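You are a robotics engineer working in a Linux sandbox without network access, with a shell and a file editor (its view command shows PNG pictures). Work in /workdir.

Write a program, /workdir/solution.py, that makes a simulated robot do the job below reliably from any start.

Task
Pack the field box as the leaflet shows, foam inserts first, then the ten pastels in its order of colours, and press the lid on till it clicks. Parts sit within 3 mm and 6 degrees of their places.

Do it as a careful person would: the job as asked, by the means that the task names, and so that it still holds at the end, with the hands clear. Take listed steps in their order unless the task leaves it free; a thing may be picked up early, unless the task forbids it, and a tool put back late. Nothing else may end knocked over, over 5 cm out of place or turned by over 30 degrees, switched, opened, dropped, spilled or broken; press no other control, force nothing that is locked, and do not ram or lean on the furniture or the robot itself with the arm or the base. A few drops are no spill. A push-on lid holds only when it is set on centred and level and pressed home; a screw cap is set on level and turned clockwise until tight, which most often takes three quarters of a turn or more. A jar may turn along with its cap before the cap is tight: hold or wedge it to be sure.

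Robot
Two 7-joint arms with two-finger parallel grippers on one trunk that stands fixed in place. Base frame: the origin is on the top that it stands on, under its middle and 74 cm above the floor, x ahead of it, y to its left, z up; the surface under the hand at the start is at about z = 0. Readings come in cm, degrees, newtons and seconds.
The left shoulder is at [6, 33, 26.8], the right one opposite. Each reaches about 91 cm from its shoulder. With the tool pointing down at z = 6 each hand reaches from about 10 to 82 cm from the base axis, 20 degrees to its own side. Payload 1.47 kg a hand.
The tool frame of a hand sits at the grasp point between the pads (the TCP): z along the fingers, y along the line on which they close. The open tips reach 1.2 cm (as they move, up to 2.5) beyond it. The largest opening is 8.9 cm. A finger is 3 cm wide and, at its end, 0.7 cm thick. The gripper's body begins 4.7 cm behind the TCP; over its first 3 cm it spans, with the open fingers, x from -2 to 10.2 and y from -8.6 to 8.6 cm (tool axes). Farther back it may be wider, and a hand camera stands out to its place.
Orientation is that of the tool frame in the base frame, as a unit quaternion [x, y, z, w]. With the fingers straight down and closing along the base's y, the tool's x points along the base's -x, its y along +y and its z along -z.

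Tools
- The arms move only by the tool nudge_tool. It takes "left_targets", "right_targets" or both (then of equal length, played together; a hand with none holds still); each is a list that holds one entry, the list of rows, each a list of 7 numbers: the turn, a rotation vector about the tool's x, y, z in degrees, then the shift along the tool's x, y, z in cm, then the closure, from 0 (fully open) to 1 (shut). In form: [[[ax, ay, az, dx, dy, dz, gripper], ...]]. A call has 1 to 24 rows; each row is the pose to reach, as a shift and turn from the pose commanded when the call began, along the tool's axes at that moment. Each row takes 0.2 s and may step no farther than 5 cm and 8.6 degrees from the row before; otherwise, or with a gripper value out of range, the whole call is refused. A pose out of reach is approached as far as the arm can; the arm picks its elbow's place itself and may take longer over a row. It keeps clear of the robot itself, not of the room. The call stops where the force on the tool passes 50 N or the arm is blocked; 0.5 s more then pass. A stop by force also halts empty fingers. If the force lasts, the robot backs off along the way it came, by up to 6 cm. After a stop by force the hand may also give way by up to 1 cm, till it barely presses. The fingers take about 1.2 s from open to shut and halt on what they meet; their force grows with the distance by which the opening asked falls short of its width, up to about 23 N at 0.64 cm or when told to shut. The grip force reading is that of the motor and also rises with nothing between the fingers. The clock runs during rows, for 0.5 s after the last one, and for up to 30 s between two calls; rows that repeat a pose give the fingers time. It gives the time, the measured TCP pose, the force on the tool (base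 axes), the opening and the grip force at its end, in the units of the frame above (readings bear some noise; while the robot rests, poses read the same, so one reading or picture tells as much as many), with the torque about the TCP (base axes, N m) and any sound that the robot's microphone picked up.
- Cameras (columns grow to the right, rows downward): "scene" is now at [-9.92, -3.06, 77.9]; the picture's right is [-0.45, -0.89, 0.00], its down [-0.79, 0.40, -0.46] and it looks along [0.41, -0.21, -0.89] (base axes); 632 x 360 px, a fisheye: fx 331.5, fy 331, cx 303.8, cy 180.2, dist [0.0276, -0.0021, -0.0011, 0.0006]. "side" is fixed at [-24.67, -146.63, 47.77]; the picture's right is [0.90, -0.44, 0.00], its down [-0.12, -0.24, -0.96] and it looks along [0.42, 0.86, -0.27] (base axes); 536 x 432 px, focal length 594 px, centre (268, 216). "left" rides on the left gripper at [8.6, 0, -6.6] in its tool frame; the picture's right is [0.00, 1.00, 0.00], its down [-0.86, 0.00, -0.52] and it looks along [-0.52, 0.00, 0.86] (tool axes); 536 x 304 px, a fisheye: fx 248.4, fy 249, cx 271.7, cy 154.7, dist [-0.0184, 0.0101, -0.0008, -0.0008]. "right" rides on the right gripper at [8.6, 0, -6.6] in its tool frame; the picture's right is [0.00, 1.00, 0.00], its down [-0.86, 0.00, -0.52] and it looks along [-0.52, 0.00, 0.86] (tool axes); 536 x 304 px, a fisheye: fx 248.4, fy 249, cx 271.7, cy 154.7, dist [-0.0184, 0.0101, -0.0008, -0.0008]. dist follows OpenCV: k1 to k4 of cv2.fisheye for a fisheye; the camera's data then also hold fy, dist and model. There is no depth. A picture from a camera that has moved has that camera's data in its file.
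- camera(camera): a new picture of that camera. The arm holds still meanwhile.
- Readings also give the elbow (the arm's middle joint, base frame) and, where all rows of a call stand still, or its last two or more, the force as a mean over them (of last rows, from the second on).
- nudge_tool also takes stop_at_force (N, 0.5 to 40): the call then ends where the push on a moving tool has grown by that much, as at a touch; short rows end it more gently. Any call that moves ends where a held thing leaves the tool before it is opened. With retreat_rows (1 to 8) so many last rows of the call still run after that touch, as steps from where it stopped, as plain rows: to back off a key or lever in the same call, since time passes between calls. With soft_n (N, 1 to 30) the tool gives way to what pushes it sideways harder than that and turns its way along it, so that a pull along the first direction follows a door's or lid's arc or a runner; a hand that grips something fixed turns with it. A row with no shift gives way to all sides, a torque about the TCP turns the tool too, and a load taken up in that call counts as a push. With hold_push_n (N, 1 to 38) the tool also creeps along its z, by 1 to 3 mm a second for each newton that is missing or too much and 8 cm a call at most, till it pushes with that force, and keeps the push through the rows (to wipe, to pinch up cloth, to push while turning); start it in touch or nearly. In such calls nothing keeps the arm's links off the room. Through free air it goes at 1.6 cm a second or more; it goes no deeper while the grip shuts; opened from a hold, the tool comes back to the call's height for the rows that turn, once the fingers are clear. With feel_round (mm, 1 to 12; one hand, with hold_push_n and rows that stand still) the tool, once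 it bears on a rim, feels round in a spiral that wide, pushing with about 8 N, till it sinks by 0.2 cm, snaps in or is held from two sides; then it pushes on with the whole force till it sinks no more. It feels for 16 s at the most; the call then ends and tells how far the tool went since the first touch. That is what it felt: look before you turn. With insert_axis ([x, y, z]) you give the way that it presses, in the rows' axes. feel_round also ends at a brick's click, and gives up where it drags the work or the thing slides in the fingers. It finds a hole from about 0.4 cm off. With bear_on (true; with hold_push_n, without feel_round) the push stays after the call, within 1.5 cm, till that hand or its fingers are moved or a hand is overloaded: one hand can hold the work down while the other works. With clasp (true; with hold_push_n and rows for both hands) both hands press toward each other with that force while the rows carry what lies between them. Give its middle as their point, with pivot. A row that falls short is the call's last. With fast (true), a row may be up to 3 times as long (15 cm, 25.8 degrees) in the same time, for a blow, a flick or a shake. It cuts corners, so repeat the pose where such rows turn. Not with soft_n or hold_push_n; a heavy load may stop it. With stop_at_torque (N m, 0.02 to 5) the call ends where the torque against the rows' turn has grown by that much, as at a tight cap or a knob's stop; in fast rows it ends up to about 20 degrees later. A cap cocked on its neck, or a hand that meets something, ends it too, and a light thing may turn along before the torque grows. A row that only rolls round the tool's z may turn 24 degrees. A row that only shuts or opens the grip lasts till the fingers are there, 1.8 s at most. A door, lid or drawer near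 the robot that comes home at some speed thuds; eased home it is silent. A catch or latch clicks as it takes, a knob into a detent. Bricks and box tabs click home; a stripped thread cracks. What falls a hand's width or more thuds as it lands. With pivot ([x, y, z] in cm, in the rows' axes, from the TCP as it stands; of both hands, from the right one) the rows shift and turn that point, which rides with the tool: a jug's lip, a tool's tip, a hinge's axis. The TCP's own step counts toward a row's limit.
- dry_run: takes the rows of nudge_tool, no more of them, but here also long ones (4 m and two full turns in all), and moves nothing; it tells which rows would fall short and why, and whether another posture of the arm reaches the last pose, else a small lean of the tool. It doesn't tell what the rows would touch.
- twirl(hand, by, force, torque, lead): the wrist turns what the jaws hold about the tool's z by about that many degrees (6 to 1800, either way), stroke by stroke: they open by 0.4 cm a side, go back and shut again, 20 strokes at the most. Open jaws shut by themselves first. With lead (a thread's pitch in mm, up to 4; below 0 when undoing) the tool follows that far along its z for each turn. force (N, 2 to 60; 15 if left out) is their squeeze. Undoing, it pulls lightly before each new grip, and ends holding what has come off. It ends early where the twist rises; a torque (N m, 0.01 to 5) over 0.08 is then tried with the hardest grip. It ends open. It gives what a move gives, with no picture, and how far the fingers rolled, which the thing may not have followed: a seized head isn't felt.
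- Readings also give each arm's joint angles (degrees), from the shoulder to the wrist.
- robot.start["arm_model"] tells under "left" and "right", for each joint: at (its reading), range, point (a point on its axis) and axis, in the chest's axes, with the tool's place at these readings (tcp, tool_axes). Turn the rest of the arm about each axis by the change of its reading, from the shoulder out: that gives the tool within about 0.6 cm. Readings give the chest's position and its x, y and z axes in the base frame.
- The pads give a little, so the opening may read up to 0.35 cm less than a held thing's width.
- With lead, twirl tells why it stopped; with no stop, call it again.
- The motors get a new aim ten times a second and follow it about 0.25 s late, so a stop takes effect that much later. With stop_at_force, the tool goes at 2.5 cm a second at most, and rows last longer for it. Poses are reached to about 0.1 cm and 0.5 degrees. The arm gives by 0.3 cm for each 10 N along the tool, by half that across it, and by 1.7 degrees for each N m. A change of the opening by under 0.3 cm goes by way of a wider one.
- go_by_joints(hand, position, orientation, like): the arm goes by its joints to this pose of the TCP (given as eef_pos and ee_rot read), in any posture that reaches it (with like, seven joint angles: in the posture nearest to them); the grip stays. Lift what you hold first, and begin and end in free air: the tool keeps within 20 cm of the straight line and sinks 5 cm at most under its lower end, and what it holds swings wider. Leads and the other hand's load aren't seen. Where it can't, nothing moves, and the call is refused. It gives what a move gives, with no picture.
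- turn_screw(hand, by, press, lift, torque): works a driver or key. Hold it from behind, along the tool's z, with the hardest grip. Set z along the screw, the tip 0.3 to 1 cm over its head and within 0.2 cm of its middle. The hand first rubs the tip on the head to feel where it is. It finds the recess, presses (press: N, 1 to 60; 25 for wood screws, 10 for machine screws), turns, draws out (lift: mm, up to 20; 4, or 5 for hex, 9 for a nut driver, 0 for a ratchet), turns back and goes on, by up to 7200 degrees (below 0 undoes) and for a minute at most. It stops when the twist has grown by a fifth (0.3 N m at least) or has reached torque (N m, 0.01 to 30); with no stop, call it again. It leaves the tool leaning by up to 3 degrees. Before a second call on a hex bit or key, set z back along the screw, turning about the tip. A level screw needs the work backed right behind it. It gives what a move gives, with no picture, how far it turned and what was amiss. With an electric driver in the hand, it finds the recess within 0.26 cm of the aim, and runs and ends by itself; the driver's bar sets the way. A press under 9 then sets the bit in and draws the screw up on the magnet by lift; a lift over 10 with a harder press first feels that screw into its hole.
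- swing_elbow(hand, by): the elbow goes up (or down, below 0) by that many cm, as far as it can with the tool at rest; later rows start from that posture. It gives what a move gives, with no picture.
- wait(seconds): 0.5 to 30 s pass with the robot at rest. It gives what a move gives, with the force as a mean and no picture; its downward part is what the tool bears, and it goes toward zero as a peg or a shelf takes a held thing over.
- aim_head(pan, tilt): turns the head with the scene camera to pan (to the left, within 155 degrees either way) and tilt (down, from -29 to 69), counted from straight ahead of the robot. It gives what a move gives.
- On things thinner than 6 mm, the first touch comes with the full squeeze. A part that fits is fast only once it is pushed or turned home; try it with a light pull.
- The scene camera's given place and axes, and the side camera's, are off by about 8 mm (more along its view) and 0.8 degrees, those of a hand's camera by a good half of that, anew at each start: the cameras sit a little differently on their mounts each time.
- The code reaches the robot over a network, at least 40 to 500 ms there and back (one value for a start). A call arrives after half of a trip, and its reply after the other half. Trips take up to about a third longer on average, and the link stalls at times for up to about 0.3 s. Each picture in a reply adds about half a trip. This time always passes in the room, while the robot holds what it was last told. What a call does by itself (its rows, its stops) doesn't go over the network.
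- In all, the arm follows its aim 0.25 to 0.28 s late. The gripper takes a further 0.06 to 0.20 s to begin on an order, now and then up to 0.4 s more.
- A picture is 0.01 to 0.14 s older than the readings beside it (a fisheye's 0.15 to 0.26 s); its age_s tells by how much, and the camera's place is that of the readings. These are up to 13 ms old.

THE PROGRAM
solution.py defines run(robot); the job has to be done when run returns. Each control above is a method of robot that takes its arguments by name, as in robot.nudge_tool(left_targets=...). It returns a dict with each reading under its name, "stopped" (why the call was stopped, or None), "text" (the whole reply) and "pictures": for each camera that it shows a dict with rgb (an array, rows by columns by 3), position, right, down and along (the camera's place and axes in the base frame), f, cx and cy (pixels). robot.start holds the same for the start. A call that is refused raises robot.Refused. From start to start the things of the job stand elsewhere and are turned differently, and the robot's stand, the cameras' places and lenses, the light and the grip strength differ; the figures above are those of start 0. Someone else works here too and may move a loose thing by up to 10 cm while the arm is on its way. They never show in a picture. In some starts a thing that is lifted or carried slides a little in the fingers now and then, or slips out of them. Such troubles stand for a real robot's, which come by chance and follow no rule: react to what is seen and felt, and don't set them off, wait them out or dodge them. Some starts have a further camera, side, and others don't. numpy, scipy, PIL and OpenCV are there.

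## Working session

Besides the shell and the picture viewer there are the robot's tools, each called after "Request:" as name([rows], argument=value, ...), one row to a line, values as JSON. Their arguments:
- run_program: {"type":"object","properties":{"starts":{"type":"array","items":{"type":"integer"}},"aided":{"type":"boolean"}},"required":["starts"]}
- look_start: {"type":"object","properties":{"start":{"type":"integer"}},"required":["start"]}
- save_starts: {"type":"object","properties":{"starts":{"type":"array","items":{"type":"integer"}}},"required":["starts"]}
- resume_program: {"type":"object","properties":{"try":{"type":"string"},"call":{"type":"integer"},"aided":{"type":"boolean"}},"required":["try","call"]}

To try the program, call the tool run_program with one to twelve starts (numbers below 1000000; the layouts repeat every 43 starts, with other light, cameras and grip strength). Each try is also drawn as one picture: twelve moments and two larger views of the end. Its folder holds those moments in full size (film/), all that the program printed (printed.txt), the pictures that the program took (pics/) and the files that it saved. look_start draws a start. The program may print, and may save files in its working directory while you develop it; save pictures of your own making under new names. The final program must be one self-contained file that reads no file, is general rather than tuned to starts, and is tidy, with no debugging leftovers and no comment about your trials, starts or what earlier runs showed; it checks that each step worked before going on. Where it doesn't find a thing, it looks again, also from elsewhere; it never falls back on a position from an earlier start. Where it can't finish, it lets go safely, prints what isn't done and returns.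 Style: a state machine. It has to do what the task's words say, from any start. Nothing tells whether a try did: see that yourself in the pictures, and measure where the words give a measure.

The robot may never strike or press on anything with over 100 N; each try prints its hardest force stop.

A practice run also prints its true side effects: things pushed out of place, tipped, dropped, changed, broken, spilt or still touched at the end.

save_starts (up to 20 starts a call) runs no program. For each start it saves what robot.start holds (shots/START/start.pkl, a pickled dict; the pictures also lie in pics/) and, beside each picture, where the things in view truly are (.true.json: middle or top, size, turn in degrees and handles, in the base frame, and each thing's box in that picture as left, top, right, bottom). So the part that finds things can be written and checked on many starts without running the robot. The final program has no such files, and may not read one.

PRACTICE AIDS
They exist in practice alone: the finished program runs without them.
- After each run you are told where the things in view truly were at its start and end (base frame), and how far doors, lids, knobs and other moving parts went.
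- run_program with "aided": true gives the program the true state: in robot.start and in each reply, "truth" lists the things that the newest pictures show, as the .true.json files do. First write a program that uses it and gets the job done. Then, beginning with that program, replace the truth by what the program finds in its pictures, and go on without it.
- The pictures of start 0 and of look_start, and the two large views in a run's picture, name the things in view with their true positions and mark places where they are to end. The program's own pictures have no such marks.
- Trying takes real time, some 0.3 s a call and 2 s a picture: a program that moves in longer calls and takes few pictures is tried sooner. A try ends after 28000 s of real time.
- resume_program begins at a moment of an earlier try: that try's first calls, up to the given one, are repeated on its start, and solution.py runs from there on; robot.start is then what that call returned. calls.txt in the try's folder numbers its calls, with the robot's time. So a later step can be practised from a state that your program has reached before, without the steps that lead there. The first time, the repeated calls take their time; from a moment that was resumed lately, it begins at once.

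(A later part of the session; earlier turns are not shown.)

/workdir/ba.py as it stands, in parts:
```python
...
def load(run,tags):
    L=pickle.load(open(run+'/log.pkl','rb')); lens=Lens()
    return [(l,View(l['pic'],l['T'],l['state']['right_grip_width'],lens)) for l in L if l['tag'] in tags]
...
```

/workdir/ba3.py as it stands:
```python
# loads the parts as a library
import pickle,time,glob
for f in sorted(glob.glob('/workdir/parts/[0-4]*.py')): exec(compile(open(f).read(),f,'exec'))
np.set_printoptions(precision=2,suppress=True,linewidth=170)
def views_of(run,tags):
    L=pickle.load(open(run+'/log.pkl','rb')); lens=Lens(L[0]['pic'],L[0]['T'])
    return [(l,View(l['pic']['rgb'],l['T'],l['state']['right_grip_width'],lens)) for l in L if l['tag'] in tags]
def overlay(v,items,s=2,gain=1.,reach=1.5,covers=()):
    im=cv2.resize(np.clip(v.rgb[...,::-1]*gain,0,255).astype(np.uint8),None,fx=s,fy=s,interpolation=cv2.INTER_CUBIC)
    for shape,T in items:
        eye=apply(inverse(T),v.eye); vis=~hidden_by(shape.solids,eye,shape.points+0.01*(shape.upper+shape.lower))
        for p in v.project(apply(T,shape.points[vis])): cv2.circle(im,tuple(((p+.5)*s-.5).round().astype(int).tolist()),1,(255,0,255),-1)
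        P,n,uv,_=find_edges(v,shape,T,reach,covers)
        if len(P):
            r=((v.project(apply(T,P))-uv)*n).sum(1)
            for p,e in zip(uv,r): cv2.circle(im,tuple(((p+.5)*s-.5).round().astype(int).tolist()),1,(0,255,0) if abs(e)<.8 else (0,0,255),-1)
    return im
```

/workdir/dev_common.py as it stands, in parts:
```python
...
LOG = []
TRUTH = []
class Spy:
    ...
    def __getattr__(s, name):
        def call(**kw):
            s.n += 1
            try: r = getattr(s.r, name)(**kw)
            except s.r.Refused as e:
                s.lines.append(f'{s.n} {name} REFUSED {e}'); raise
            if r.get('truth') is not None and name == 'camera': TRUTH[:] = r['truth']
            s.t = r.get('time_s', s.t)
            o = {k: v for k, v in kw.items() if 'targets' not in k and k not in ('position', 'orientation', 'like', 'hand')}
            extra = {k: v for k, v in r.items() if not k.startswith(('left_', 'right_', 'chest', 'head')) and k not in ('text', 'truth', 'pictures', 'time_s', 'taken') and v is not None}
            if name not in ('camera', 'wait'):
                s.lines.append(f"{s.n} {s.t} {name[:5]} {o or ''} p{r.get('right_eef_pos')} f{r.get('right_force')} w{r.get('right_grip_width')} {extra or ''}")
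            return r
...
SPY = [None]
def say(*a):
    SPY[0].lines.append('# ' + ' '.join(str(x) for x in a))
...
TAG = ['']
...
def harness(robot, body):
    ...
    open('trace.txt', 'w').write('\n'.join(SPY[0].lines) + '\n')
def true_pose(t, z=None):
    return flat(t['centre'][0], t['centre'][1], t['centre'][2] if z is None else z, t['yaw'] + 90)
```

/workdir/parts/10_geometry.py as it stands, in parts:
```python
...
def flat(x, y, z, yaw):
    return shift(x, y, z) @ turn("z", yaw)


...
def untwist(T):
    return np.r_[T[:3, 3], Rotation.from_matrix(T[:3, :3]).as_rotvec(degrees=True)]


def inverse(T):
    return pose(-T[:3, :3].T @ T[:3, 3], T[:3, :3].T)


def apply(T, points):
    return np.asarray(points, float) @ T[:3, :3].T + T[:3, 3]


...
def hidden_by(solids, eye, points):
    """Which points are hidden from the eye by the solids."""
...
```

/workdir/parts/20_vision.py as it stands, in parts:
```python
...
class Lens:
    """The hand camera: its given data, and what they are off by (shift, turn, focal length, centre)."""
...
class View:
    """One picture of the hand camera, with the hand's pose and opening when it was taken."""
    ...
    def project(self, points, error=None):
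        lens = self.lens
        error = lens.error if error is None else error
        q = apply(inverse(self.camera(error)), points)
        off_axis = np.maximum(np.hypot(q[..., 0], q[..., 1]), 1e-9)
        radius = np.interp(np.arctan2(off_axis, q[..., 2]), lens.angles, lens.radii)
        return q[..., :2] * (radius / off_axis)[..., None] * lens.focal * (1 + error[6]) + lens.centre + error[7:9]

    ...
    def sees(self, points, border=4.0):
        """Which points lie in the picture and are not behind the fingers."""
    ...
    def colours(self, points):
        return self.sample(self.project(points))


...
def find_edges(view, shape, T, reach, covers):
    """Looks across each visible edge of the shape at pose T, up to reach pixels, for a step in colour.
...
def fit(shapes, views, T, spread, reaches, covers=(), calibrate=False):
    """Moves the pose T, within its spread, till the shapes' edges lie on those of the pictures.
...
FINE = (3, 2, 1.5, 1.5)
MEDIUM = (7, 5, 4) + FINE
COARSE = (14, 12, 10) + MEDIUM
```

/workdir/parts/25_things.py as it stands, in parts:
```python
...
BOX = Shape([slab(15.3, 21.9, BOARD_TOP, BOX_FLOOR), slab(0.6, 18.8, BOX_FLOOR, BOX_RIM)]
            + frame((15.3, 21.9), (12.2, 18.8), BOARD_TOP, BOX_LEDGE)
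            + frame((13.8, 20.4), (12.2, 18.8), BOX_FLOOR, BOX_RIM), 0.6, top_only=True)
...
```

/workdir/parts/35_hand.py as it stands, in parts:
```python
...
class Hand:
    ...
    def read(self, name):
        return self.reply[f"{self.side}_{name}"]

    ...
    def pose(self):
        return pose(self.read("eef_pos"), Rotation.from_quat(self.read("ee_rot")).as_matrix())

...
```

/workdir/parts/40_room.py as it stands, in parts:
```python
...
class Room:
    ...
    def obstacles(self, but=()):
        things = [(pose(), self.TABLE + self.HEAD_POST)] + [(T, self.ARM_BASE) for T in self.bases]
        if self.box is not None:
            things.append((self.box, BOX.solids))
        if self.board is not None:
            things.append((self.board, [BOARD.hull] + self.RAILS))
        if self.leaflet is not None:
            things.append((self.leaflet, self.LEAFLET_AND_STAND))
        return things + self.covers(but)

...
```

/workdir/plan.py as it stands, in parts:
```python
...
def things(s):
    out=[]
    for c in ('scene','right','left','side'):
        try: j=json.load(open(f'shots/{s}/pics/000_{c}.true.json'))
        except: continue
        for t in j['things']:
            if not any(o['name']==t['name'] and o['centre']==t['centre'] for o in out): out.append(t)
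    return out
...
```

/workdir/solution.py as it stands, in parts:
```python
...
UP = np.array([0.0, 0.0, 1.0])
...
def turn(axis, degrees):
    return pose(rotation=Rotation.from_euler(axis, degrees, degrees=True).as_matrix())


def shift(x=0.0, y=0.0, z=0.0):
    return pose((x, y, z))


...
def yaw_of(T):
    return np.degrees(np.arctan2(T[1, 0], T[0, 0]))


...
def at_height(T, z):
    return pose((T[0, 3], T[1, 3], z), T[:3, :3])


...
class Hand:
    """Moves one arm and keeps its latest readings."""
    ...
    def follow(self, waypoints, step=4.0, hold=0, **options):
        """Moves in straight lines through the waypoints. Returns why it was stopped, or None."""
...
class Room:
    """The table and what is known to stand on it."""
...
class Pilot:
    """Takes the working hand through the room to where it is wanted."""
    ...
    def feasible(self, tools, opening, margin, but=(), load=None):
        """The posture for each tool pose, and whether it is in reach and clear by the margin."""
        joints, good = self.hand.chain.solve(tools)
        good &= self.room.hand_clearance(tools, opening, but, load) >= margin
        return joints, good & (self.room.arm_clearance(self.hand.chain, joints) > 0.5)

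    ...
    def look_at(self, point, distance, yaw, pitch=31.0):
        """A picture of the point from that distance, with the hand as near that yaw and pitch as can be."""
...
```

View /workdir/v/m.png

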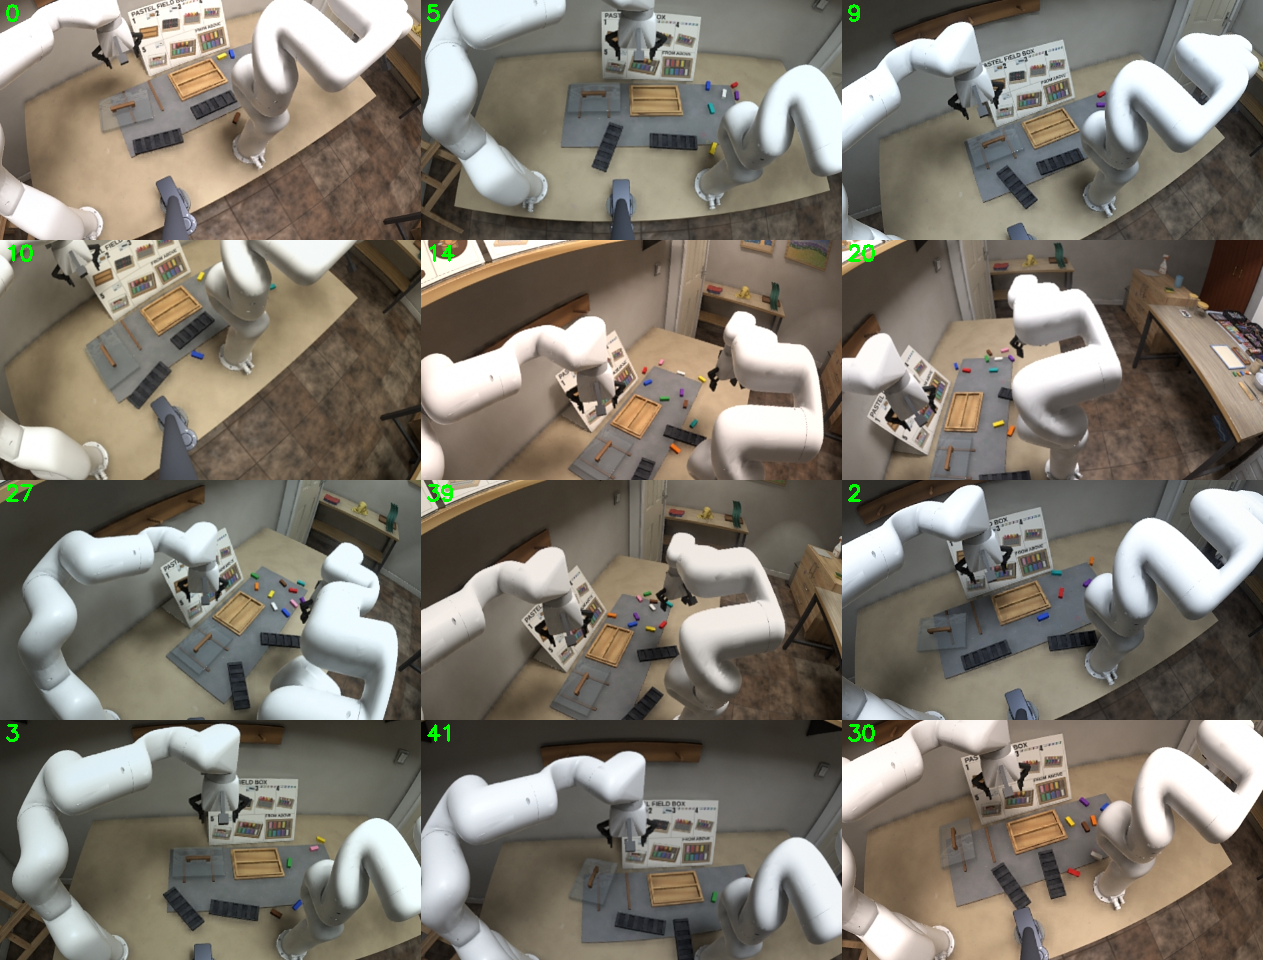

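```bash
cd /workdir && cat > t2.py <<'E'
exec(open('ba3.py').read())
from plan import things
import json
def sview(s,c='scene'):
    d=pickle.load(open(f'shots/{s}/start.pkl','rb')); p=d['pictures'][c]
    return View(p['rgb'],pose(),0,Lens(p,pose()))
ims=[]
for s in (41,10,14,27):
    v=sview(s); b=[t for t in things(s) if 'field box' in t['name']][0]; B=flat(*b['centre'][:2],0,b['yaw']+90)
    print(s,b['centre'],apply(inverse(B),[6,33,0]),apply(inverse(B),[6,-33,0]))
    # ortho of table and of wall plane in box frame
    gx,gy=np.meshgrid(np.arange(50,-50,-.5),np.arange(90,-90,-.5),indexing='ij')
    uv=v.project(apply(B,np.stack([gx,gy,0*gx],-1))).astype(np.float32)
    im=cv2.remap(v.rgb[...,::-1],uv[...,0],uv[...,1],1).astype(np.uint8).copy()
    for x in (20,30,40): cv2.line(im,(0,int((50-x)*2)),(360,int((50-x)*2)),(0,255,0),1)
    gz,gy=np.meshgrid(np.arange(100,0,-.5),np.arange(90,-90,-.5),indexing='ij')
    uv=v.project(apply(B,np.stack([0*gz+32,gy,gz],-1))).astype(np.float32)
    im2=cv2.remap(v.rgb[...,::-1],uv[...,0],uv[...,1],1).astype(np.uint8).copy()
    for x in (20,40,60,80): cv2.line(im2,(0,int((100-x)*2)),(360,int((100-x)*2)),(0,255,0),1)
    ims.append(np.vstack([im2,im]))
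cv2.imwrite('v/m.png',np.hstack(ims))
E
python3 t2.py
```

```text
41 [37.8, -25.0, 2.1] [-31.8  58.    0. ] [-31.8  -8.    0. ]
10 [37.8, -25.0, 2.1] [-31.8  58.    0. ] [-31.8  -8.    0. ]
14 [55.0, -22.8, 2.1] [ 4.81 74.1   0.  ] [-41.86  27.44   0.  ]
27 [55.0, -22.8, 2.1] [ 4.81 74.1   0.  ] [-41.86  27.44   0.  ]
```

View /workdir/v/m.png

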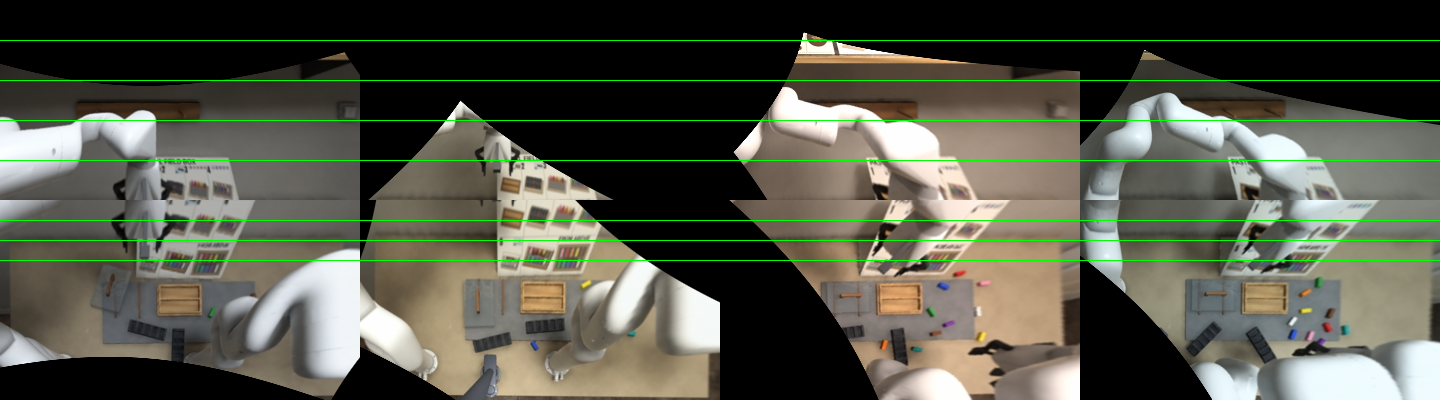

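```bash
cd /workdir && python3 - <<'E'
p='/workdir/parts/40_room.py'
s=open(p).read()
s=s.replace("""    RAILS =""","""    WALL = [[30, 60, -200, 200, 0, 200], [21, 60, -200, 200, 38, 54], [26, 60, -200, 200, 54, 200]]
    RAILS =""")
s=s.replace("things.append((self.box, BOX.solids))","things += [(self.box, BOX.solids), (self.box, self.WALL)]")
open(p,'w').write(s)
p='/workdir/dev_common.py'
s=open(p).read()
s=s.replace("'right_', 'chest', 'head'))","'right_', 'chest', 'head', 'right joints', 'left joints', 'stopped (', 'stops so'))")
s=s.replace("""def true_pose(t, z=None):""","""def true_box():
    ts = list(TRUTH) + list(SPY[0].start.get('truth', []))
    return [t for t in ts if 'field box' in t['name']][0], [t for t in ts if 'leaflet' in t['name']][0]
def true_pose(t, z=None):""")
open(p,'w').write(s)
E
cat > lib.py <<'E'
import pickle,time,glob,os,json
for f in sorted(glob.glob('/workdir/parts/*.py')): exec(compile(open(f).read(),f,'exec'))
from plan import things
np.set_printoptions(precision=2,suppress=True,linewidth=170)
def load(run,tags=None,calibrated=True):
    run=glob.glob(f'/workdir/runs/{run}')[0]
    D=pickle.load(open(run+'/log.pkl','rb')); lens=Lens(D['pic'],D['tool'])
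    if calibrated: lens.error=D['log'][-1]['error'].copy()
    out=[]
    for i,l in enumerate(D['log']):
        if tags is None or i in tags or any(isinstance(t,str) and l['tag'].startswith(t) for t in tags):
            rgb=cv2.imread(f"{run}/pics/{l['n']:03d}_right.png")[...,::-1]
            v=View(rgb,l['tool'],l['opening'],lens); v.log=l; v.i=i; out.append(v)
    return out
def true_pose(t, z=None): return flat(t['centre'][0], t['centre'][1], t['centre'][2] if z is None else z, t['yaw'] + 90)
def tr(s,name): return [t for t in things(s%43) if name in t['name']]
def overlay(v,items=(),s=2,gain=1.,reach=1.5,covers=(),crop=None):
    im=cv2.resize(np.clip(v.rgb[...,::-1]*gain,0,255).astype(np.uint8),None,fx=s,fy=s,interpolation=cv2.INTER_CUBIC)
    for shape,T in items:
        eye=apply(inverse(T),v.eye); vis=~hidden_by(shape.solids,eye,shape.points+0.01*(shape.upper+shape.lower))
        for p in v.project(apply(T,shape.points[vis])): cv2.circle(im,tuple(((p+.5)*s-.5).round().astype(int).tolist()),1 if s>1.5 else 0,(255,0,255),-1)
        P,n,uv,_=find_edges(v,shape,T,reach,covers)
        if len(P):
            r=((v.project(apply(T,P))-uv)*n).sum(1)
            for p,e in zip(uv,r): cv2.circle(im,tuple(((p+.5)*s-.5).round().astype(int).tolist()),1 if s>1.5 else 0,(0,255,0) if abs(e)<.8 else (0,0,255),-1)
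    if crop is not None: im=im[int(crop[1]*s):int(crop[3]*s),int(crop[0]*s):int(crop[2]*s)].copy()
    cv2.putText(im,str(getattr(v,'i','')),(3,14),0,.5,(0,255,255),1)
    return im
def grid(ims,cols,name='v/m.png'):
    ims=list(ims); ims+= [ims[0]*0]*(-len(ims)%cols)
    cv2.imwrite('/workdir/'+name,np.vstack([np.hstack(ims[i:i+cols]) for i in range(0,len(ims),cols)]))
E
cat > t3.py <<'E'
exec(open('lib.py').read())
V=load('008_start10',['cal'],False)
B=true_pose(tr(10,'field box')[0],0)
T,m=fit([BOX],V,B,[2,2,.03,.05,.05,4],COARSE+FINE,calibrate=True); print(untwist(inverse(B)@T),m,V[0].lens.error)
grid([overlay(v,[(BOX,T)],1.5,crop=(100,20,440,300)) for v in V],3)
V[0].lens.error[:]=0
T,m=fit([BOX],V,B,[2,2,.03,.05,.05,4],MEDIUM+FINE,calibrate=True); print(untwist(inverse(B)@T),m,V[0].lens.error)
E
python3 t3.py
```

```text
[ WARN:0@0.959] global loadsave.cpp:275 findDecoder imread_('/workdir/runs/008_start10/pics/010_right.png'): can't open/read file: check file path/integrity
Traceback (most recent call last):
  File "/workdir/t3.py", line 2, in <module>
    V=load('008_start10',['cal'],False)
  File "<string>", line 12, in load
TypeError: 'NoneType' object is not subscriptable
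```

View /workdir/v/m.png

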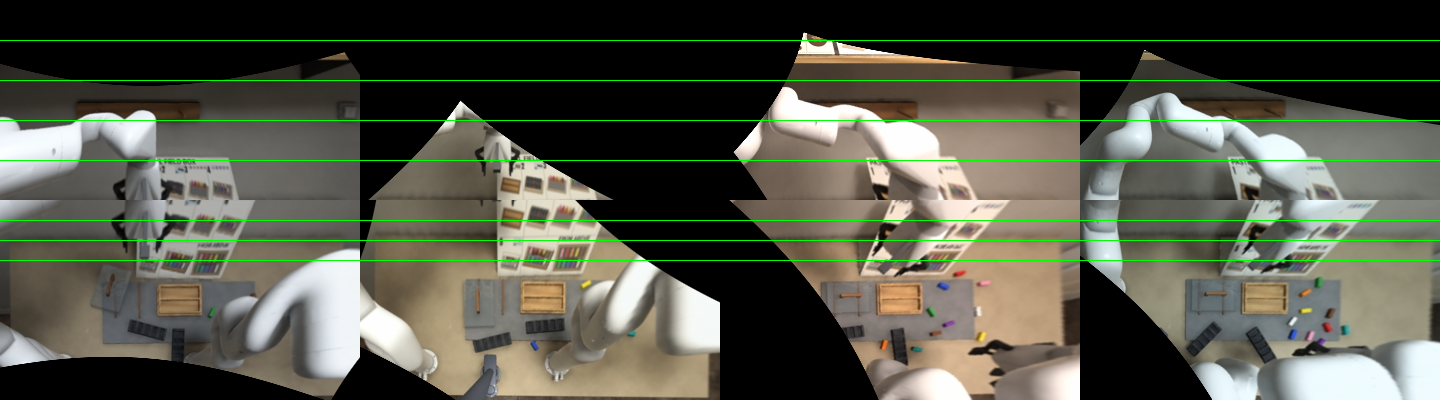

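```bash
cd /workdir && ls runs/008_start10/pics | tr '\n' ' ' ; sed -i 's|rgb=cv2.imread(f"{run}/pics/{l\[.n.\]:03d}_right.png")|rgb=cv2.imread(files[i])|; s|^    out=\[\]$|    out=[]; files=sorted(glob.glob(run+"/pics/*_right.png"),key=lambda f:int(os.path.basename(f).split("_")[0]))[1:]|' lib.py && python3 t3.py
```

```text
000_left.json 000_left.png 000_right.json 000_right.png 000_scene.json 000_scene.png 000_side.json 000_side.png 008_right.json 008_right.png 012_right.json 012_right.png 016_right.json 016_right.png 020_right.json 020_right.png 024_right.json 024_right.png 028_right.json 028_right.png 033_right.json 033_right.png 037_right.json 037_right.png 041_right.json 041_right.png 045_right.json 045_right.png [ 0.05 -0.02 -0.    0.    0.01 -0.08] 0.5596508244422891 [ 0.31 -0.   -0.26  0.35  0.47 -0.02 -0.   -0.77  0.58]
[ 0.    0.02 -0.01 -0.   -0.    0.08] 0.9424736337488016 [ 0.81 -0.03  0.34 -0.05 -0.04 -0.16 -0.   -0.28  0.4 ]
```

```bash
cd /workdir && cat > t3.py <<'E'
exec(open('lib.py').read())
V=load('008_start10',['survey','over'],False)
grid([overlay(v,[],1) for v in V],3)
E
python3 t3.py
```

```text
(no output)
```

View /workdir/v/m.png

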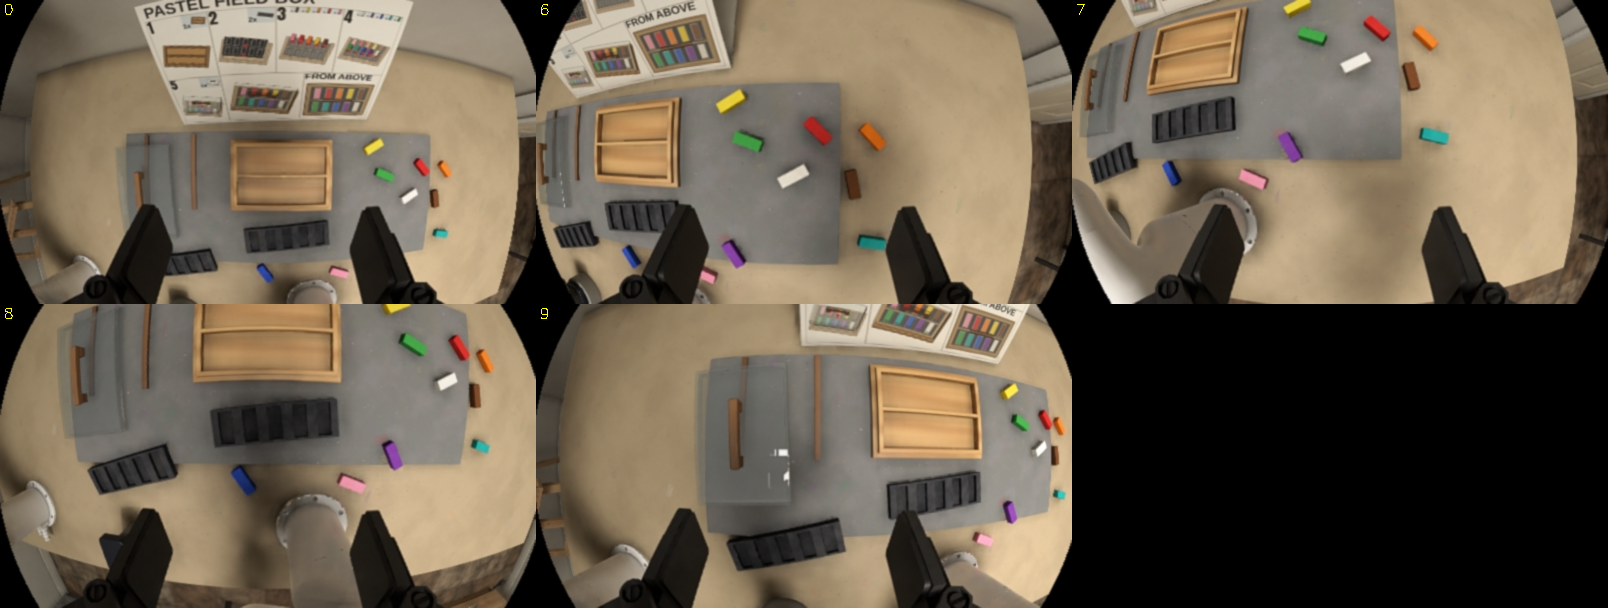

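```bash
cd /workdir && cat > ex3.py <<'E'
def body(robot):
    hand, other = Hand(robot, 'right'), Hand(robot, 'left')
    room = Room([hand.chain.shoulder, other.chain.shoulder]); pilot = Pilot(hand, room)
    shoulder = other.chain.shoulder * [1, 1, 0]
    out = other.aim[:3, 3] * [1, 1, 0] - shoulder
    tucked = pose(shoulder + 26 * out / np.linalg.norm(out) + 45 * UP, other.aim[:3, :3])
    say('tuck', other.follow([at_height(other.aim, 36), tucked]), other.joints, other.read('elbow'))
    hand.follow([at_height(hand.aim, 36)])
    TAG[0] = 'over'
    v = pilot.look_at(np.array([40, -22, 0.]), 52, 0)
    b, l = true_box()
    room.box = true_pose(b, 0)
    room.board = room.box @ shift(-5.5)
    room.leaflet = true_pose(l, 0) @ shift(-9.65) @ turn('y', 30)
    swing = [shift(*shoulder) @ turn('z', a) @ shift(*-shoulder) @ other.aim for a in range(10, 111, 10)]
    good = Pilot(other, room).feasible(swing, 8.9, 5.0)[1]
    if good.all(): say('swing', other.follow(swing), other.joints)
    yaw = yaw_of(room.box)
    TAG[0] = 'cal'; views = []
    for a, d, p in ((0, 30, 20), (90, 25, 20), (0, 19, 0), (-90, 25, 20), (-150, 22, 0)):
        views.append(pilot.look_at(apply(room.box, [0, 0, 3]), d, yaw + a, p))
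    room.box, m = fit([BOX], [v for v in views if v], room.box, [2, 2, .03, .05, .05, 4], MEDIUM + FINE, calibrate=True)
    say('cal', m, hand.lens.error)
    TAG[0] = 'survey'
    for x, y in ((-2, -32), (-18, -28), (-18, 0), (-8, 22)):
        pilot.look_at(apply(room.box, [x, y, 0]), 40, yaw)
    print(round(m, 2), robot.t, len(LOG), good.all())
def run(robot): harness(robot, body)
E
cat parts/*.py dev_common.py ex3.py > solution.py; python3 -c "import solution"
```

```text
(no output)
```

Request:
run_program(starts=[14,41,2,27,33,12], aided=true)

```text
start 14: the program ran to its end; ended at 61 s after 34 calls; force stops 0; side effects: none; picture: runs/009_start14/film.png
truly, at the start (base frame, cm): foam insert middle [24.1, -15.1, 1.8], turned -39.0 degrees; foam insert middle [37.9, -39.5, 1.5], turned 54.0 degrees; green block pastel middle [61.3, -38.7, 1.9], turned 166.0 degrees; teal block pastel middle [43.6, -46.5, 0.9], turned -148.0 degrees; blue block pastel middle [74.5, -34.2, 1.9], turned -163.0 degrees; purple block pastel middle [62.9, -48.9, 1.9], turned -118.0 degrees; white block pastel middle [77.9, -55.5, 0.9], turned 140.0 degrees; pink block pastel middle [90.4, -48.2, 0.9], turned 48.0 degrees; red block pastel middle [85.7, -36.0, 0.9], turned 57.0 degrees; orange block pastel middle [33.5, -32.9, 1.5], turned 124.0 degrees; yellow block pastel middle [70.2, -65.4, 0.9], turned -70.0 degrees; brown block pastel middle [55.0, -47.4, 1.9], turned -125.0 degrees; acrylic lid middle [37.3, -4.4, 4.5], turned -45.0 degrees; field box middle [55.0, -22.8, 2.1], turned -45.0 degrees; packing work board middle [51.1, -26.7, 0.9], turned -45.0 degrees; leaflet middle [72.2, -9.2, 13.3], turned -45.0 degrees
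truly, at the end (base frame, cm): foam insert middle [24.1, -15.1, 1.8], turned -39.0 degrees; foam insert middle [37.9, -39.5, 1.5], turned 54.0 degrees; green block pastel middle [61.3, -38.7, 1.9], turned 166.0 degrees; teal block pastel middle [43.6, -46.5, 0.9], turned -148.0 degrees; blue block pastel middle [74.5, -34.2, 1.9], turned -163.0 degrees; purple block pastel middle [62.9, -48.9, 1.9], turned -118.0 degrees; white block pastel middle [77.9, -55.5, 0.9], turned 140.0 degrees; pink block pastel middle [90.4, -48.2, 0.9], turned 48.0 degrees; red block pastel middle [85.7, -36.0, 0.9], turned 57.0 degrees; orange block pastel middle [33.5, -32.9, 1.5], turned 124.0 degrees; yellow block pastel middle [70.2, -65.4, 0.9], turned -70.0 degrees; brown block pastel middle [55.0, -47.4, 1.9], turned -125.0 degrees; acrylic lid middle [37.3, -4.4, 4.5], turned -45.0 degrees; packing work board middle [51.1, -26.7, 0.9], turned -45.0 degrees; field box middle [55.0, -22.8, 2.1], turned -45.0 degrees; leaflet middle [25.6, 34.8, 89.3], turned -45.0 degrees
0.92 61.2 10 False

start 41: the program ran to its end; ended at 85 s after 35 calls; force stops 0; side effects: none; picture: runs/009_start41/film.png
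truly, at the start (base frame, cm): foam insert middle [23.3, -9.0, 1.8], turned -106.0 degrees; foam insert middle [14.2, -24.0, 1.6], turned -2.0 degrees; green block pastel middle [31.4, -40.9, 1.9], turned -119.0 degrees; teal block pastel middle [28.5, -46.4, 1.9], turned 65.0 degrees; blue block pastel middle [19.7, -61.6, 1.9], turned 176.0 degrees; purple block pastel middle [14.7, -44.3, 0.9], turned 40.0 degrees; white block pastel middle [15.3, -53.7, 0.9], turned -10.0 degrees; pink block pastel middle [28.1, -52.1, 1.9], turned -71.0 degrees; red block pastel middle [21.5, -55.1, 1.9], turned -159.0 degrees; orange block pastel middle [36.9, -70.2, 0.9], turned 55.0 degrees; yellow block pastel middle [34.0, -53.5, 1.9], turned 7.0 degrees; brown block pastel middle [38.0, -61.5, 1.9], turned 103.0 degrees; acrylic lid middle [43.3, 8.2, 3.6], turned -18.0 degrees; field box middle [37.8, -25.0, 2.1], turned -90.0 degrees; leaflet middle [58.9, -25.2, 13.3], turned -91.0 degrees; packing work board middle [32.3, -25.0, 0.9], turned -90.0 degrees
truly, at the end (base frame, cm): foam insert middle [23.3, -9.0, 1.8], turned -106.0 degrees; foam insert middle [14.2, -24.0, 1.6], turned -2.0 degrees; green block pastel middle [31.4, -40.9, 1.9], turned -119.0 degrees; teal block pastel middle [28.5, -46.4, 1.9], turned 65.0 degrees; blue block pastel middle [19.7, -61.6, 1.9], turned 176.0 degrees; purple block pastel middle [14.7, -44.3, 0.9], turned 40.0 degrees; white block pastel middle [15.3, -53.7, 0.9], turned -10.0 degrees; pink block pastel middle [28.1, -52.1, 1.9], turned -71.0 degrees; red block pastel middle [21.5, -55.1, 1.9], turned -159.0 degrees; orange block pastel middle [36.9, -70.2, 0.9], turned 55.0 degrees; yellow block pastel middle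 [34.0, -53.5, 1.9], turned 7.0 degrees; brown block pastel middle [38.0, -61.5, 1.9], turned 103.0 degrees; acrylic lid middle [43.3, 8.2, 3.6], turned -18.0 degrees; packing work board middle [32.3, -25.0, 0.9], turned -90.0 degrees; field box middle [37.8, -25.0, 2.1], turned -90.0 degrees; leaflet middle [58.9, -25.2, 13.3], turned -91.0 degrees
0.5 83.8 10 True

start 2: the program ran to its end; ended at 70 s after 35 calls; force stops 0; side effects: none; picture: runs/009_start2/film.png
truly, at the start (base frame, cm): foam insert middle [25.5, 5.1, 1.8], turned 90.0 degrees; foam insert middle [18.3, -27.2, 1.4], turned -105.0 degrees; green block pastel middle [26.0, -43.9, 1.9], turned 34.0 degrees; teal block pastel middle [50.9, -35.8, 1.9], turned -32.0 degrees; blue block pastel middle [32.1, -20.9, 1.9], turned -178.0 degrees; purple block pastel middle [40.0, -46.0, 1.9], turned -163.0 degrees; white block pastel middle [34.5, -50.6, 1.9], turned -156.0 degrees; pink block pastel middle [21.4, -50.0, 1.7], turned 70.0 degrees; red block pastel middle [39.8, -32.6, 1.9], turned -123.0 degrees; orange block pastel middle [51.9, -55.5, 0.9], turned 52.0 degrees; yellow block pastel middle [27.6, -51.0, 1.9], turned -22.0 degrees; brown block pastel middle [31.0, -57.7, 0.9], turned -114.0 degrees; acrylic lid middle [40.6, 19.8, 4.1], turned 75.0 degrees; field box middle [42.8, -15.0, 2.1], turned -90.0 degrees; packing work board middle [37.3, -15.0, 0.9], turned -90.0 degrees; leaflet middle [63.8, -15.0, 13.3], turned -90.0 degrees
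truly, at the end (base frame, cm): foam insert middle [25.5, 5.1, 1.8], turned 90.0 degrees; foam insert middle [18.3, -27.2, 1.4], turned -105.0 degrees; green block pastel middle [26.0, -43.9, 1.9], turned 34.0 degrees; teal block pastel middle [50.9, -35.8, 1.9], turned -32.0 degrees; blue block pastel middle [32.1, -20.9, 1.9], turned -178.0 degrees; purple block pastel middle [40.0, -46.0, 1.9], turned -163.0 degrees; white block pastel middle [34.5, -50.6, 1.9], turned -156.0 degrees; pink block pastel middle [21.4, -50.0, 1.7], turned 70.0 degrees; red block pastel middle [39.8, -32.6, 1.9], turned -123.0 degrees; orange block pastel middle [51.9, -55.5, 0.9], turned 52.0 degrees; yellow block pastel middle [27.6, -51.0, 1.9], turned -22.0 degrees; brown block pastel middle [31.0, -57.7, 0.9], turned -114.0 degrees; acrylic lid middle [40.6, 19.8, 4.1], turned 75.0 degrees; packing work board middle [37.3, -15.0, 0.9], turned -90.0 degrees; field box middle [42.8, -15.0, 2.1], turned -90.0 degrees; leaflet middle [63.8, -15.0, 13.3], turned -90.0 degrees
0.92 69.7 10 True

start 27: the program ran to its end; ended at 70 s after 34 calls; force stops 0; side effects: none; picture: runs/009_start27/film.png
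truly, at the start (base frame, cm): foam insert middle [20.2, -16.4, 1.8], turned -179.0 degrees; foam insert middle [37.9, -38.4, 1.6], turned -99.0 degrees; green block pastel middle [78.8, -35.7, 1.9], turned 131.0 degrees; teal block pastel middle [73.0, -62.2, 0.9], turned 145.0 degrees; blue block pastel middle [52.5, -45.0, 1.9], turned -66.0 degrees; purple block pastel middle [59.1, -57.5, 1.6], turned -71.0 degrees; white block pastel middle [56.4, -40.2, 1.9], turned 98.0 degrees; pink block pastel middle [57.7, -51.3, 1.9], turned 111.0 degrees; red block pastel middle [66.8, -54.3, 1.9], turned 163.0 degrees; orange block pastel middle [70.6, -34.7, 1.9], turned -105.0 degrees; yellow block pastel middle [64.6, -41.0, 1.9], turned -128.0 degrees; brown block pastel middle [72.5, -50.3, 1.9], turned -70.0 degrees; acrylic lid middle [37.3, -4.4, 4.5], turned -45.0 degrees; leaflet middle [69.8, -7.9, 13.3], turned -45.0 degrees; field box middle [55.0, -22.8, 2.1], turned -45.0 degrees; packing work board middle [51.1, -26.7, 0.9], turned -45.0 degrees
truly, at the end (base frame, cm): foam insert middle [20.2, -16.4, 1.8], turned -179.0 degrees; foam insert middle [37.9, -38.4, 1.6], turned -99.0 degrees; green block pastel middle [78.8, -35.7, 1.9], turned 131.0 degrees; teal block pastel middle [73.0, -62.2, 0.9], turned 145.0 degrees; blue block pastel middle [52.5, -45.0, 1.9], turned -66.0 degrees; purple block pastel middle [59.1, -57.5, 1.6], turned -71.0 degrees; white block pastel middle [56.4, -40.2, 1.9], turned 98.0 degrees; pink block pastel middle [57.7, -51.3, 1.9], turned 111.0 degrees; red block pastel middle [66.8, -54.3, 1.9], turned 163.0 degrees; orange block pastel middle [70.6, -34.7, 1.9], turned -105.0 degrees; yellow block pastel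 middle [64.6, -41.0, 1.9], turned -128.0 degrees; brown block pastel middle [72.5, -50.3, 1.9], turned -70.0 degrees; acrylic lid middle [37.3, -4.4, 4.5], turned -45.0 degrees; packing work board middle [51.1, -26.7, 0.9], turned -45.0 degrees; field box middle [55.0, -22.8, 2.1], turned -45.0 degrees; leaflet middle [25.6, 34.8, 89.3], turned -45.0 degrees
0.93 69.9 10 False

start 33: the program ran to its end; ended at 79 s after 35 calls; force stops 0; side effects: none; picture: runs/009_start33/film.png
truly, at the start (base frame, cm): foam insert middle [26.1, 3.0, 1.8], turned 127.0 degrees; foam insert middle [25.3, -26.5, 1.8], turned -96.0 degrees; green block pastel middle [34.4, -54.8, 1.9], turned 102.0 degrees; teal block pastel middle [51.8, -42.0, 1.9], turned -176.0 degrees; blue block pastel middle [25.9, -64.1, 1.6], turned 148.0 degrees; purple block pastel middle [29.6, -48.4, 1.9], turned -93.0 degrees; white block pastel middle [24.8, -55.3, 1.9], turned -31.0 degrees; pink block pastel middle [32.7, -66.1, 0.9], turned -18.0 degrees; red block pastel middle [47.2, -52.9, 1.9], turned 147.0 degrees; orange block pastel middle [39.1, -59.3, 1.9], turned 104.0 degrees; yellow block pastel middle [22.8, -44.1, 1.9], turned -116.0 degrees; brown block pastel middle [38.8, -66.8, 0.9], turned 1.0 degrees; acrylic lid middle [43.3, 0.5, 4.5], turned -90.0 degrees; field box middle [42.8, -25.0, 2.1], turned -90.0 degrees; packing work board middle [37.3, -25.0, 0.9], turned -90.0 degrees; leaflet middle [64.6, -28.6, 13.3], turned -92.0 degrees
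truly, at the end (base frame, cm): foam insert middle [26.1, 3.0, 1.8], turned 127.0 degrees; foam insert middle [25.3, -26.5, 1.8], turned -96.0 degrees; green block pastel middle [34.4, -54.8, 1.9], turned 102.0 degrees; teal block pastel middle [51.8, -42.0, 1.9], turned -176.0 degrees; blue block pastel middle [25.9, -64.1, 1.6], turned 148.0 degrees; purple block pastel middle [29.6, -48.4, 1.9], turned -93.0 degrees; white block pastel middle [24.8, -55.3, 1.9], turned -31.0 degrees; pink block pastel middle [32.7, -66.1, 0.9], turned -18.0 degrees; red block pastel middle [47.2, -52.9, 1.9], turned 147.0 degrees; orange block pastel middle [39.1, -59.3, 1.9], turned 104.0 degrees; yellow block pastel middle [22.8, -44.1, 1.9], turned -116.0 degrees; brown block pastel middle [38.8, -66.8, 0.9], turned 1.0 degrees; acrylic lid middle [43.3, 0.5, 4.5], turned -90.0 degrees; packing work board middle [37.3, -25.0, 0.9], turned -90.0 degrees; field box middle [42.8, -25.0, 2.1], turned -90.0 degrees
0.91 78.1 10 True

start 12: the program ran to its end; ended at 71 s after 35 calls; force stops 0; side effects: none; picture: runs/009_start12/film.png
truly, at the start (base frame, cm): foam insert middle [28.5, 10.7, 1.8], turned -96.0 degrees; foam insert middle [25.2, -13.7, 1.8], turned 91.0 degrees; green block pastel middle [37.8, -61.5, 0.9], turned -117.0 degrees; teal block pastel middle [37.0, -51.9, 1.9], turned 10.0 degrees; blue block pastel middle [31.2, -62.0, 0.9], turned 92.0 degrees; purple block pastel middle [36.3, -4.1, 1.9], turned 176.0 degrees; white block pastel middle [34.8, -44.2, 1.9], turned -56.0 degrees; pink block pastel middle [43.7, -61.3, 0.9], turned -142.0 degrees; red block pastel middle [53.7, -52.8, 1.5], turned 132.0 degrees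; orange block pastel middle [21.2, -30.5, 1.5], turned 148.0 degrees; yellow block pastel middle [31.1, -57.2, 1.9], turned 116.0 degrees; brown block pastel middle [19.1, -22.3, 0.9], turned -24.0 degrees; acrylic lid middle [47.9, 11.4, 3.9], turned 171.0 degrees; field box middle [42.8, -20.0, 2.1], turned -90.0 degrees; leaflet middle [63.8, -20.0, 13.3], turned -90.0 degrees; packing work board middle [37.3, -20.0, 0.9], turned -90.0 degrees
truly, at the end (base frame, cm): foam insert middle [28.5, 10.7, 1.8], turned -96.0 degrees; foam insert middle [25.2, -13.7, 1.8], turned 91.0 degrees; green block pastel middle [37.8, -61.5, 0.9], turned -117.0 degrees; teal block pastel middle [37.0, -51.9, 1.9], turned 10.0 degrees; blue block pastel middle [31.2, -62.0, 0.9], turned 92.0 degrees; purple block pastel middle [36.3, -4.1, 1.9], turned 176.0 degrees; white block pastel middle [34.8, -44.2, 1.9], turned -56.0 degrees; pink block pastel middle [43.7, -61.3, 0.9], turned -142.0 degrees; red block pastel middle [53.7, -52.8, 1.5], turned 132.0 degrees; orange block pastel middle [21.2, -30.5, 1.5], turned 148.0 degrees; yellow block pastel middle [31.1, -57.2, 1.9], turned 116.0 degrees; brown block pastel middle [19.1, -22.3, 0.9], turned -24.0 degrees; acrylic lid middle [47.9, 11.4, 3.9], turned 171.0 degrees; packing work board middle [37.3, -20.0, 0.9], turned -90.0 degrees; field box middle [42.8, -20.0, 2.1], turned -90.0 degrees; leaflet middle [63.8, -20.0, 13.3], turned -90.0 degrees
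0.9 70.7 10 True
```

```bash
cd /workdir && python3 - <<'E'
import json,glob,cv2,numpy as np
for f in glob.glob('shots/*/pics/*.true.json'):
    for t in json.load(open(f))['things']:
        if t['centre'][2]>30: print(f,t)
a=cv2.imread('runs/009_start14/film/'+sorted(__import__('os').listdir('runs/009_start14/film'))[3]); print(a.shape)
b=cv2.imread('shots/14/pics/000_side.png'); c=cv2.imread('shots/41/pics/000_side.png')
cv2.imwrite('v/m.png',np.hstack([cv2.resize(a,(int(a.shape[1]*432/a.shape[0]),432)),b,c]))
E
```

```text
(400, 640, 3)
```

View /workdir/v/m.png

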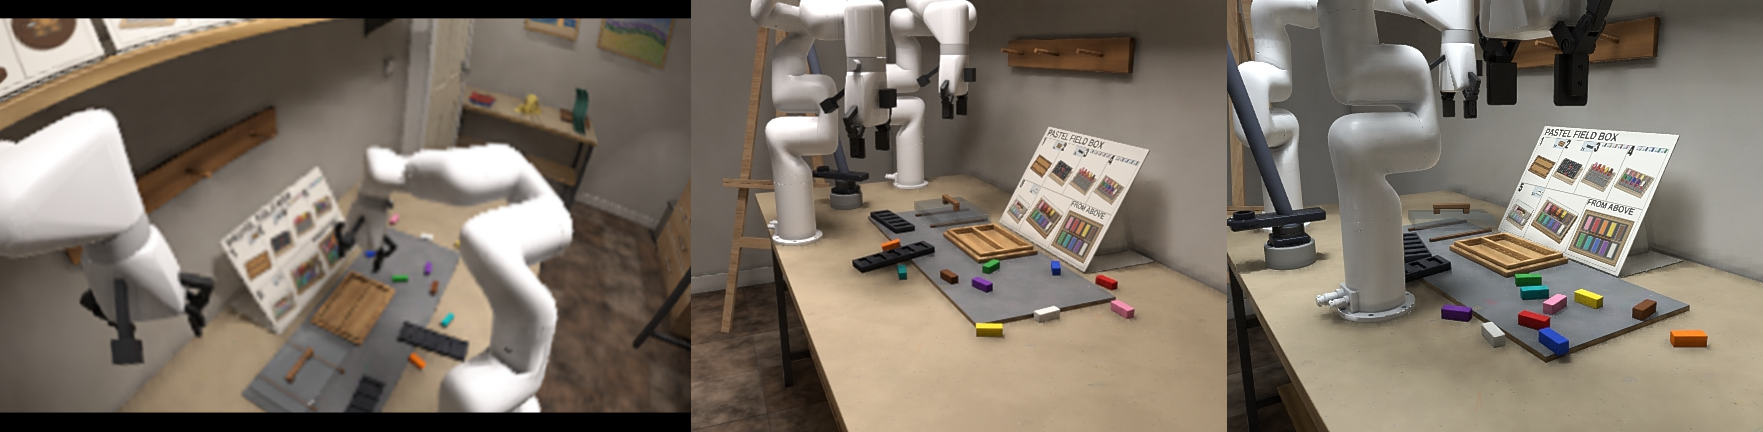

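```bash
cd /workdir && grep -h '# tuck\|# swing\|# cal' runs/009_*/trace.txt | head -5; cat > t4.py <<'E'
exec(open('lib.py').read())
R={}
for run,s in [('008_start10',10)]+[(f'009_start{s}',s) for s in(14,41,2,27,33,12)]:
    V=load(run,['survey','over'])
    B=true_pose(tr(s,'field box')[0],0)
    for v in V:
        g=np.array([[x,y,1.] for x in np.arange(-19,9,2.) for y in np.arange(-36,37,2.) if abs(y)>12 or x<-9])
        P=apply(B,g); P=P[v.sees(P)]
        grey=np.median(v.colours(P),0)
        R.setdefault('grey',[]).append(np.log(grey))
        def add(n,P):
            P=P[v.sees(P)]
            if len(P)>2: R.setdefault(n,[]).append(np.log((np.median(v.colours(P),0)+4)/(grey+4)))
        for t in things(s):
            T=true_pose(t)
            if np.linalg.norm(T[:2,3]-v.eye[:2])>35: continue
            if 'pastel' in t['name']: add(t['name'].split()[0],apply(T,[[x,y,.9] for x in(-1,0,1) for y in(-.2,.2)]))
            if 'foam' in t['name']: add('foam',apply(T,[[x,y,.8] for x in(-1,0,1) for y in np.arange(-8,8)]))
            if 'lid' in t['name']: add('handle',apply(T,[[0,y,2.6] for y in np.arange(-4,4)]))
        add('wood',apply(B,[[x,y,1.6] for x in(-3,3) for y in np.arange(-8,8)]))
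        add('table',apply(B,[[x,y,0] for x in np.arange(-25,10,3) for y in (-50,-55,-45,45)]))
for n,a in R.items():
    a=np.array(a); L=a.mean(1); c=a-L[:,None]
    print(f'{n:7s} n={len(a):2d} ratio',np.exp(a.mean(0)),'L %.2f±%.2f'%(L.mean(),L.std()),'c',c.mean(0),'±',c.std(0))
E
python3 t4.py
```

```text
# tuck None [  33.8  -36.     4.8  111.3    3.   104.5 -141.5] [-5.43, 39.71, 53.56]
# swing None [  -8.6  -45.9  -27.8  110.   -21.   111.2 -106.7]
# cal 0.9005905511811023 [ 0.04  0.01 -0.45 -0.09  0.01  0.12 -0.    0.03  0.57]
# tuck None [  44.5  -36.1    2.1  111.8    1.3  104.1 -133.5] [-3.9, 42.04, 53.54]
# cal 0.9155645981688708 [ 0.21  0.56 -0.88 -0.06  0.49 -0.14 -0.01 -0.71 -0.16]
grey    n=35 ratio [116.56 115.65 114.88] L 4.75±0.08 c [ 0.01 -0.   -0.01] ± [0.04 0.01 0.05]
foam    n=47 ratio [0.39 0.39 0.42] L -0.91±0.26 c [-0.03 -0.02  0.05] ± [0.01 0.01 0.01]
green   n=22 ratio [0.56 1.34 0.64] L -0.25±0.12 c [-0.34  0.54 -0.2 ] ± [0.01 0.02 0.01]
blue    n=20 ratio [0.4  0.65 1.5 ] L -0.32±0.19 c [-0.61 -0.12  0.73] ± [0.01 0.01 0.02]
white   n=22 ratio [1.88 1.87 1.83] L 0.62±0.13 c [ 0.01  0.   -0.02] ± [0.02 0.   0.03]
pink    n=19 ratio [1.91 1.22 1.46] L 0.41±0.13 c [ 0.24 -0.21 -0.03] ± [0.04 0.02 0.02]
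yellow  n=22 ratio [1.84 1.67 0.44] L 0.10±0.23 c [ 0.51  0.41 -0.92] ± [0.16 0.1  0.26]
handle  n=17 ratio [1.06 0.8  0.58] L -0.24±0.10 c [ 0.3   0.01 -0.3 ] ± [0.02 0.01 0.03]
wood    n=35 ratio [1.61 1.27 0.89] L 0.20±0.06 c [ 0.28  0.04 -0.32] ± [0.02 0.01 0.02]
table   n=35 ratio [1.4  1.27 1.06] L 0.21±0.10 c [ 0.13  0.03 -0.16] ± [0.02 0.01 0.02]
teal    n=19 ratio [0.34 1.37 1.36] L -0.15±0.11 c [-0.93  0.47  0.46] ± [0.04 0.02 0.02]
purple  n=23 ratio [1.04 0.54 1.37] L -0.09±0.13 c [ 0.12 -0.52  0.4 ] ± [0.01 0.05 0.04]
red     n=18 ratio [1.66 0.41 0.4 ] L -0.43±0.10 c [ 0.94 -0.46 -0.49] ± [0.06 0.03 0.03]
orange  n=16 ratio [1.86 1.01 0.32] L -0.17±0.18 c [ 0.8   0.18 -0.98] ± [0.12 0.04 0.16]
brown   n=17 ratio [0.85 0.54 0.35] L -0.61±0.24 c [ 0.45 -0.01 -0.44] ± [0.02 0.01 0.02]
```

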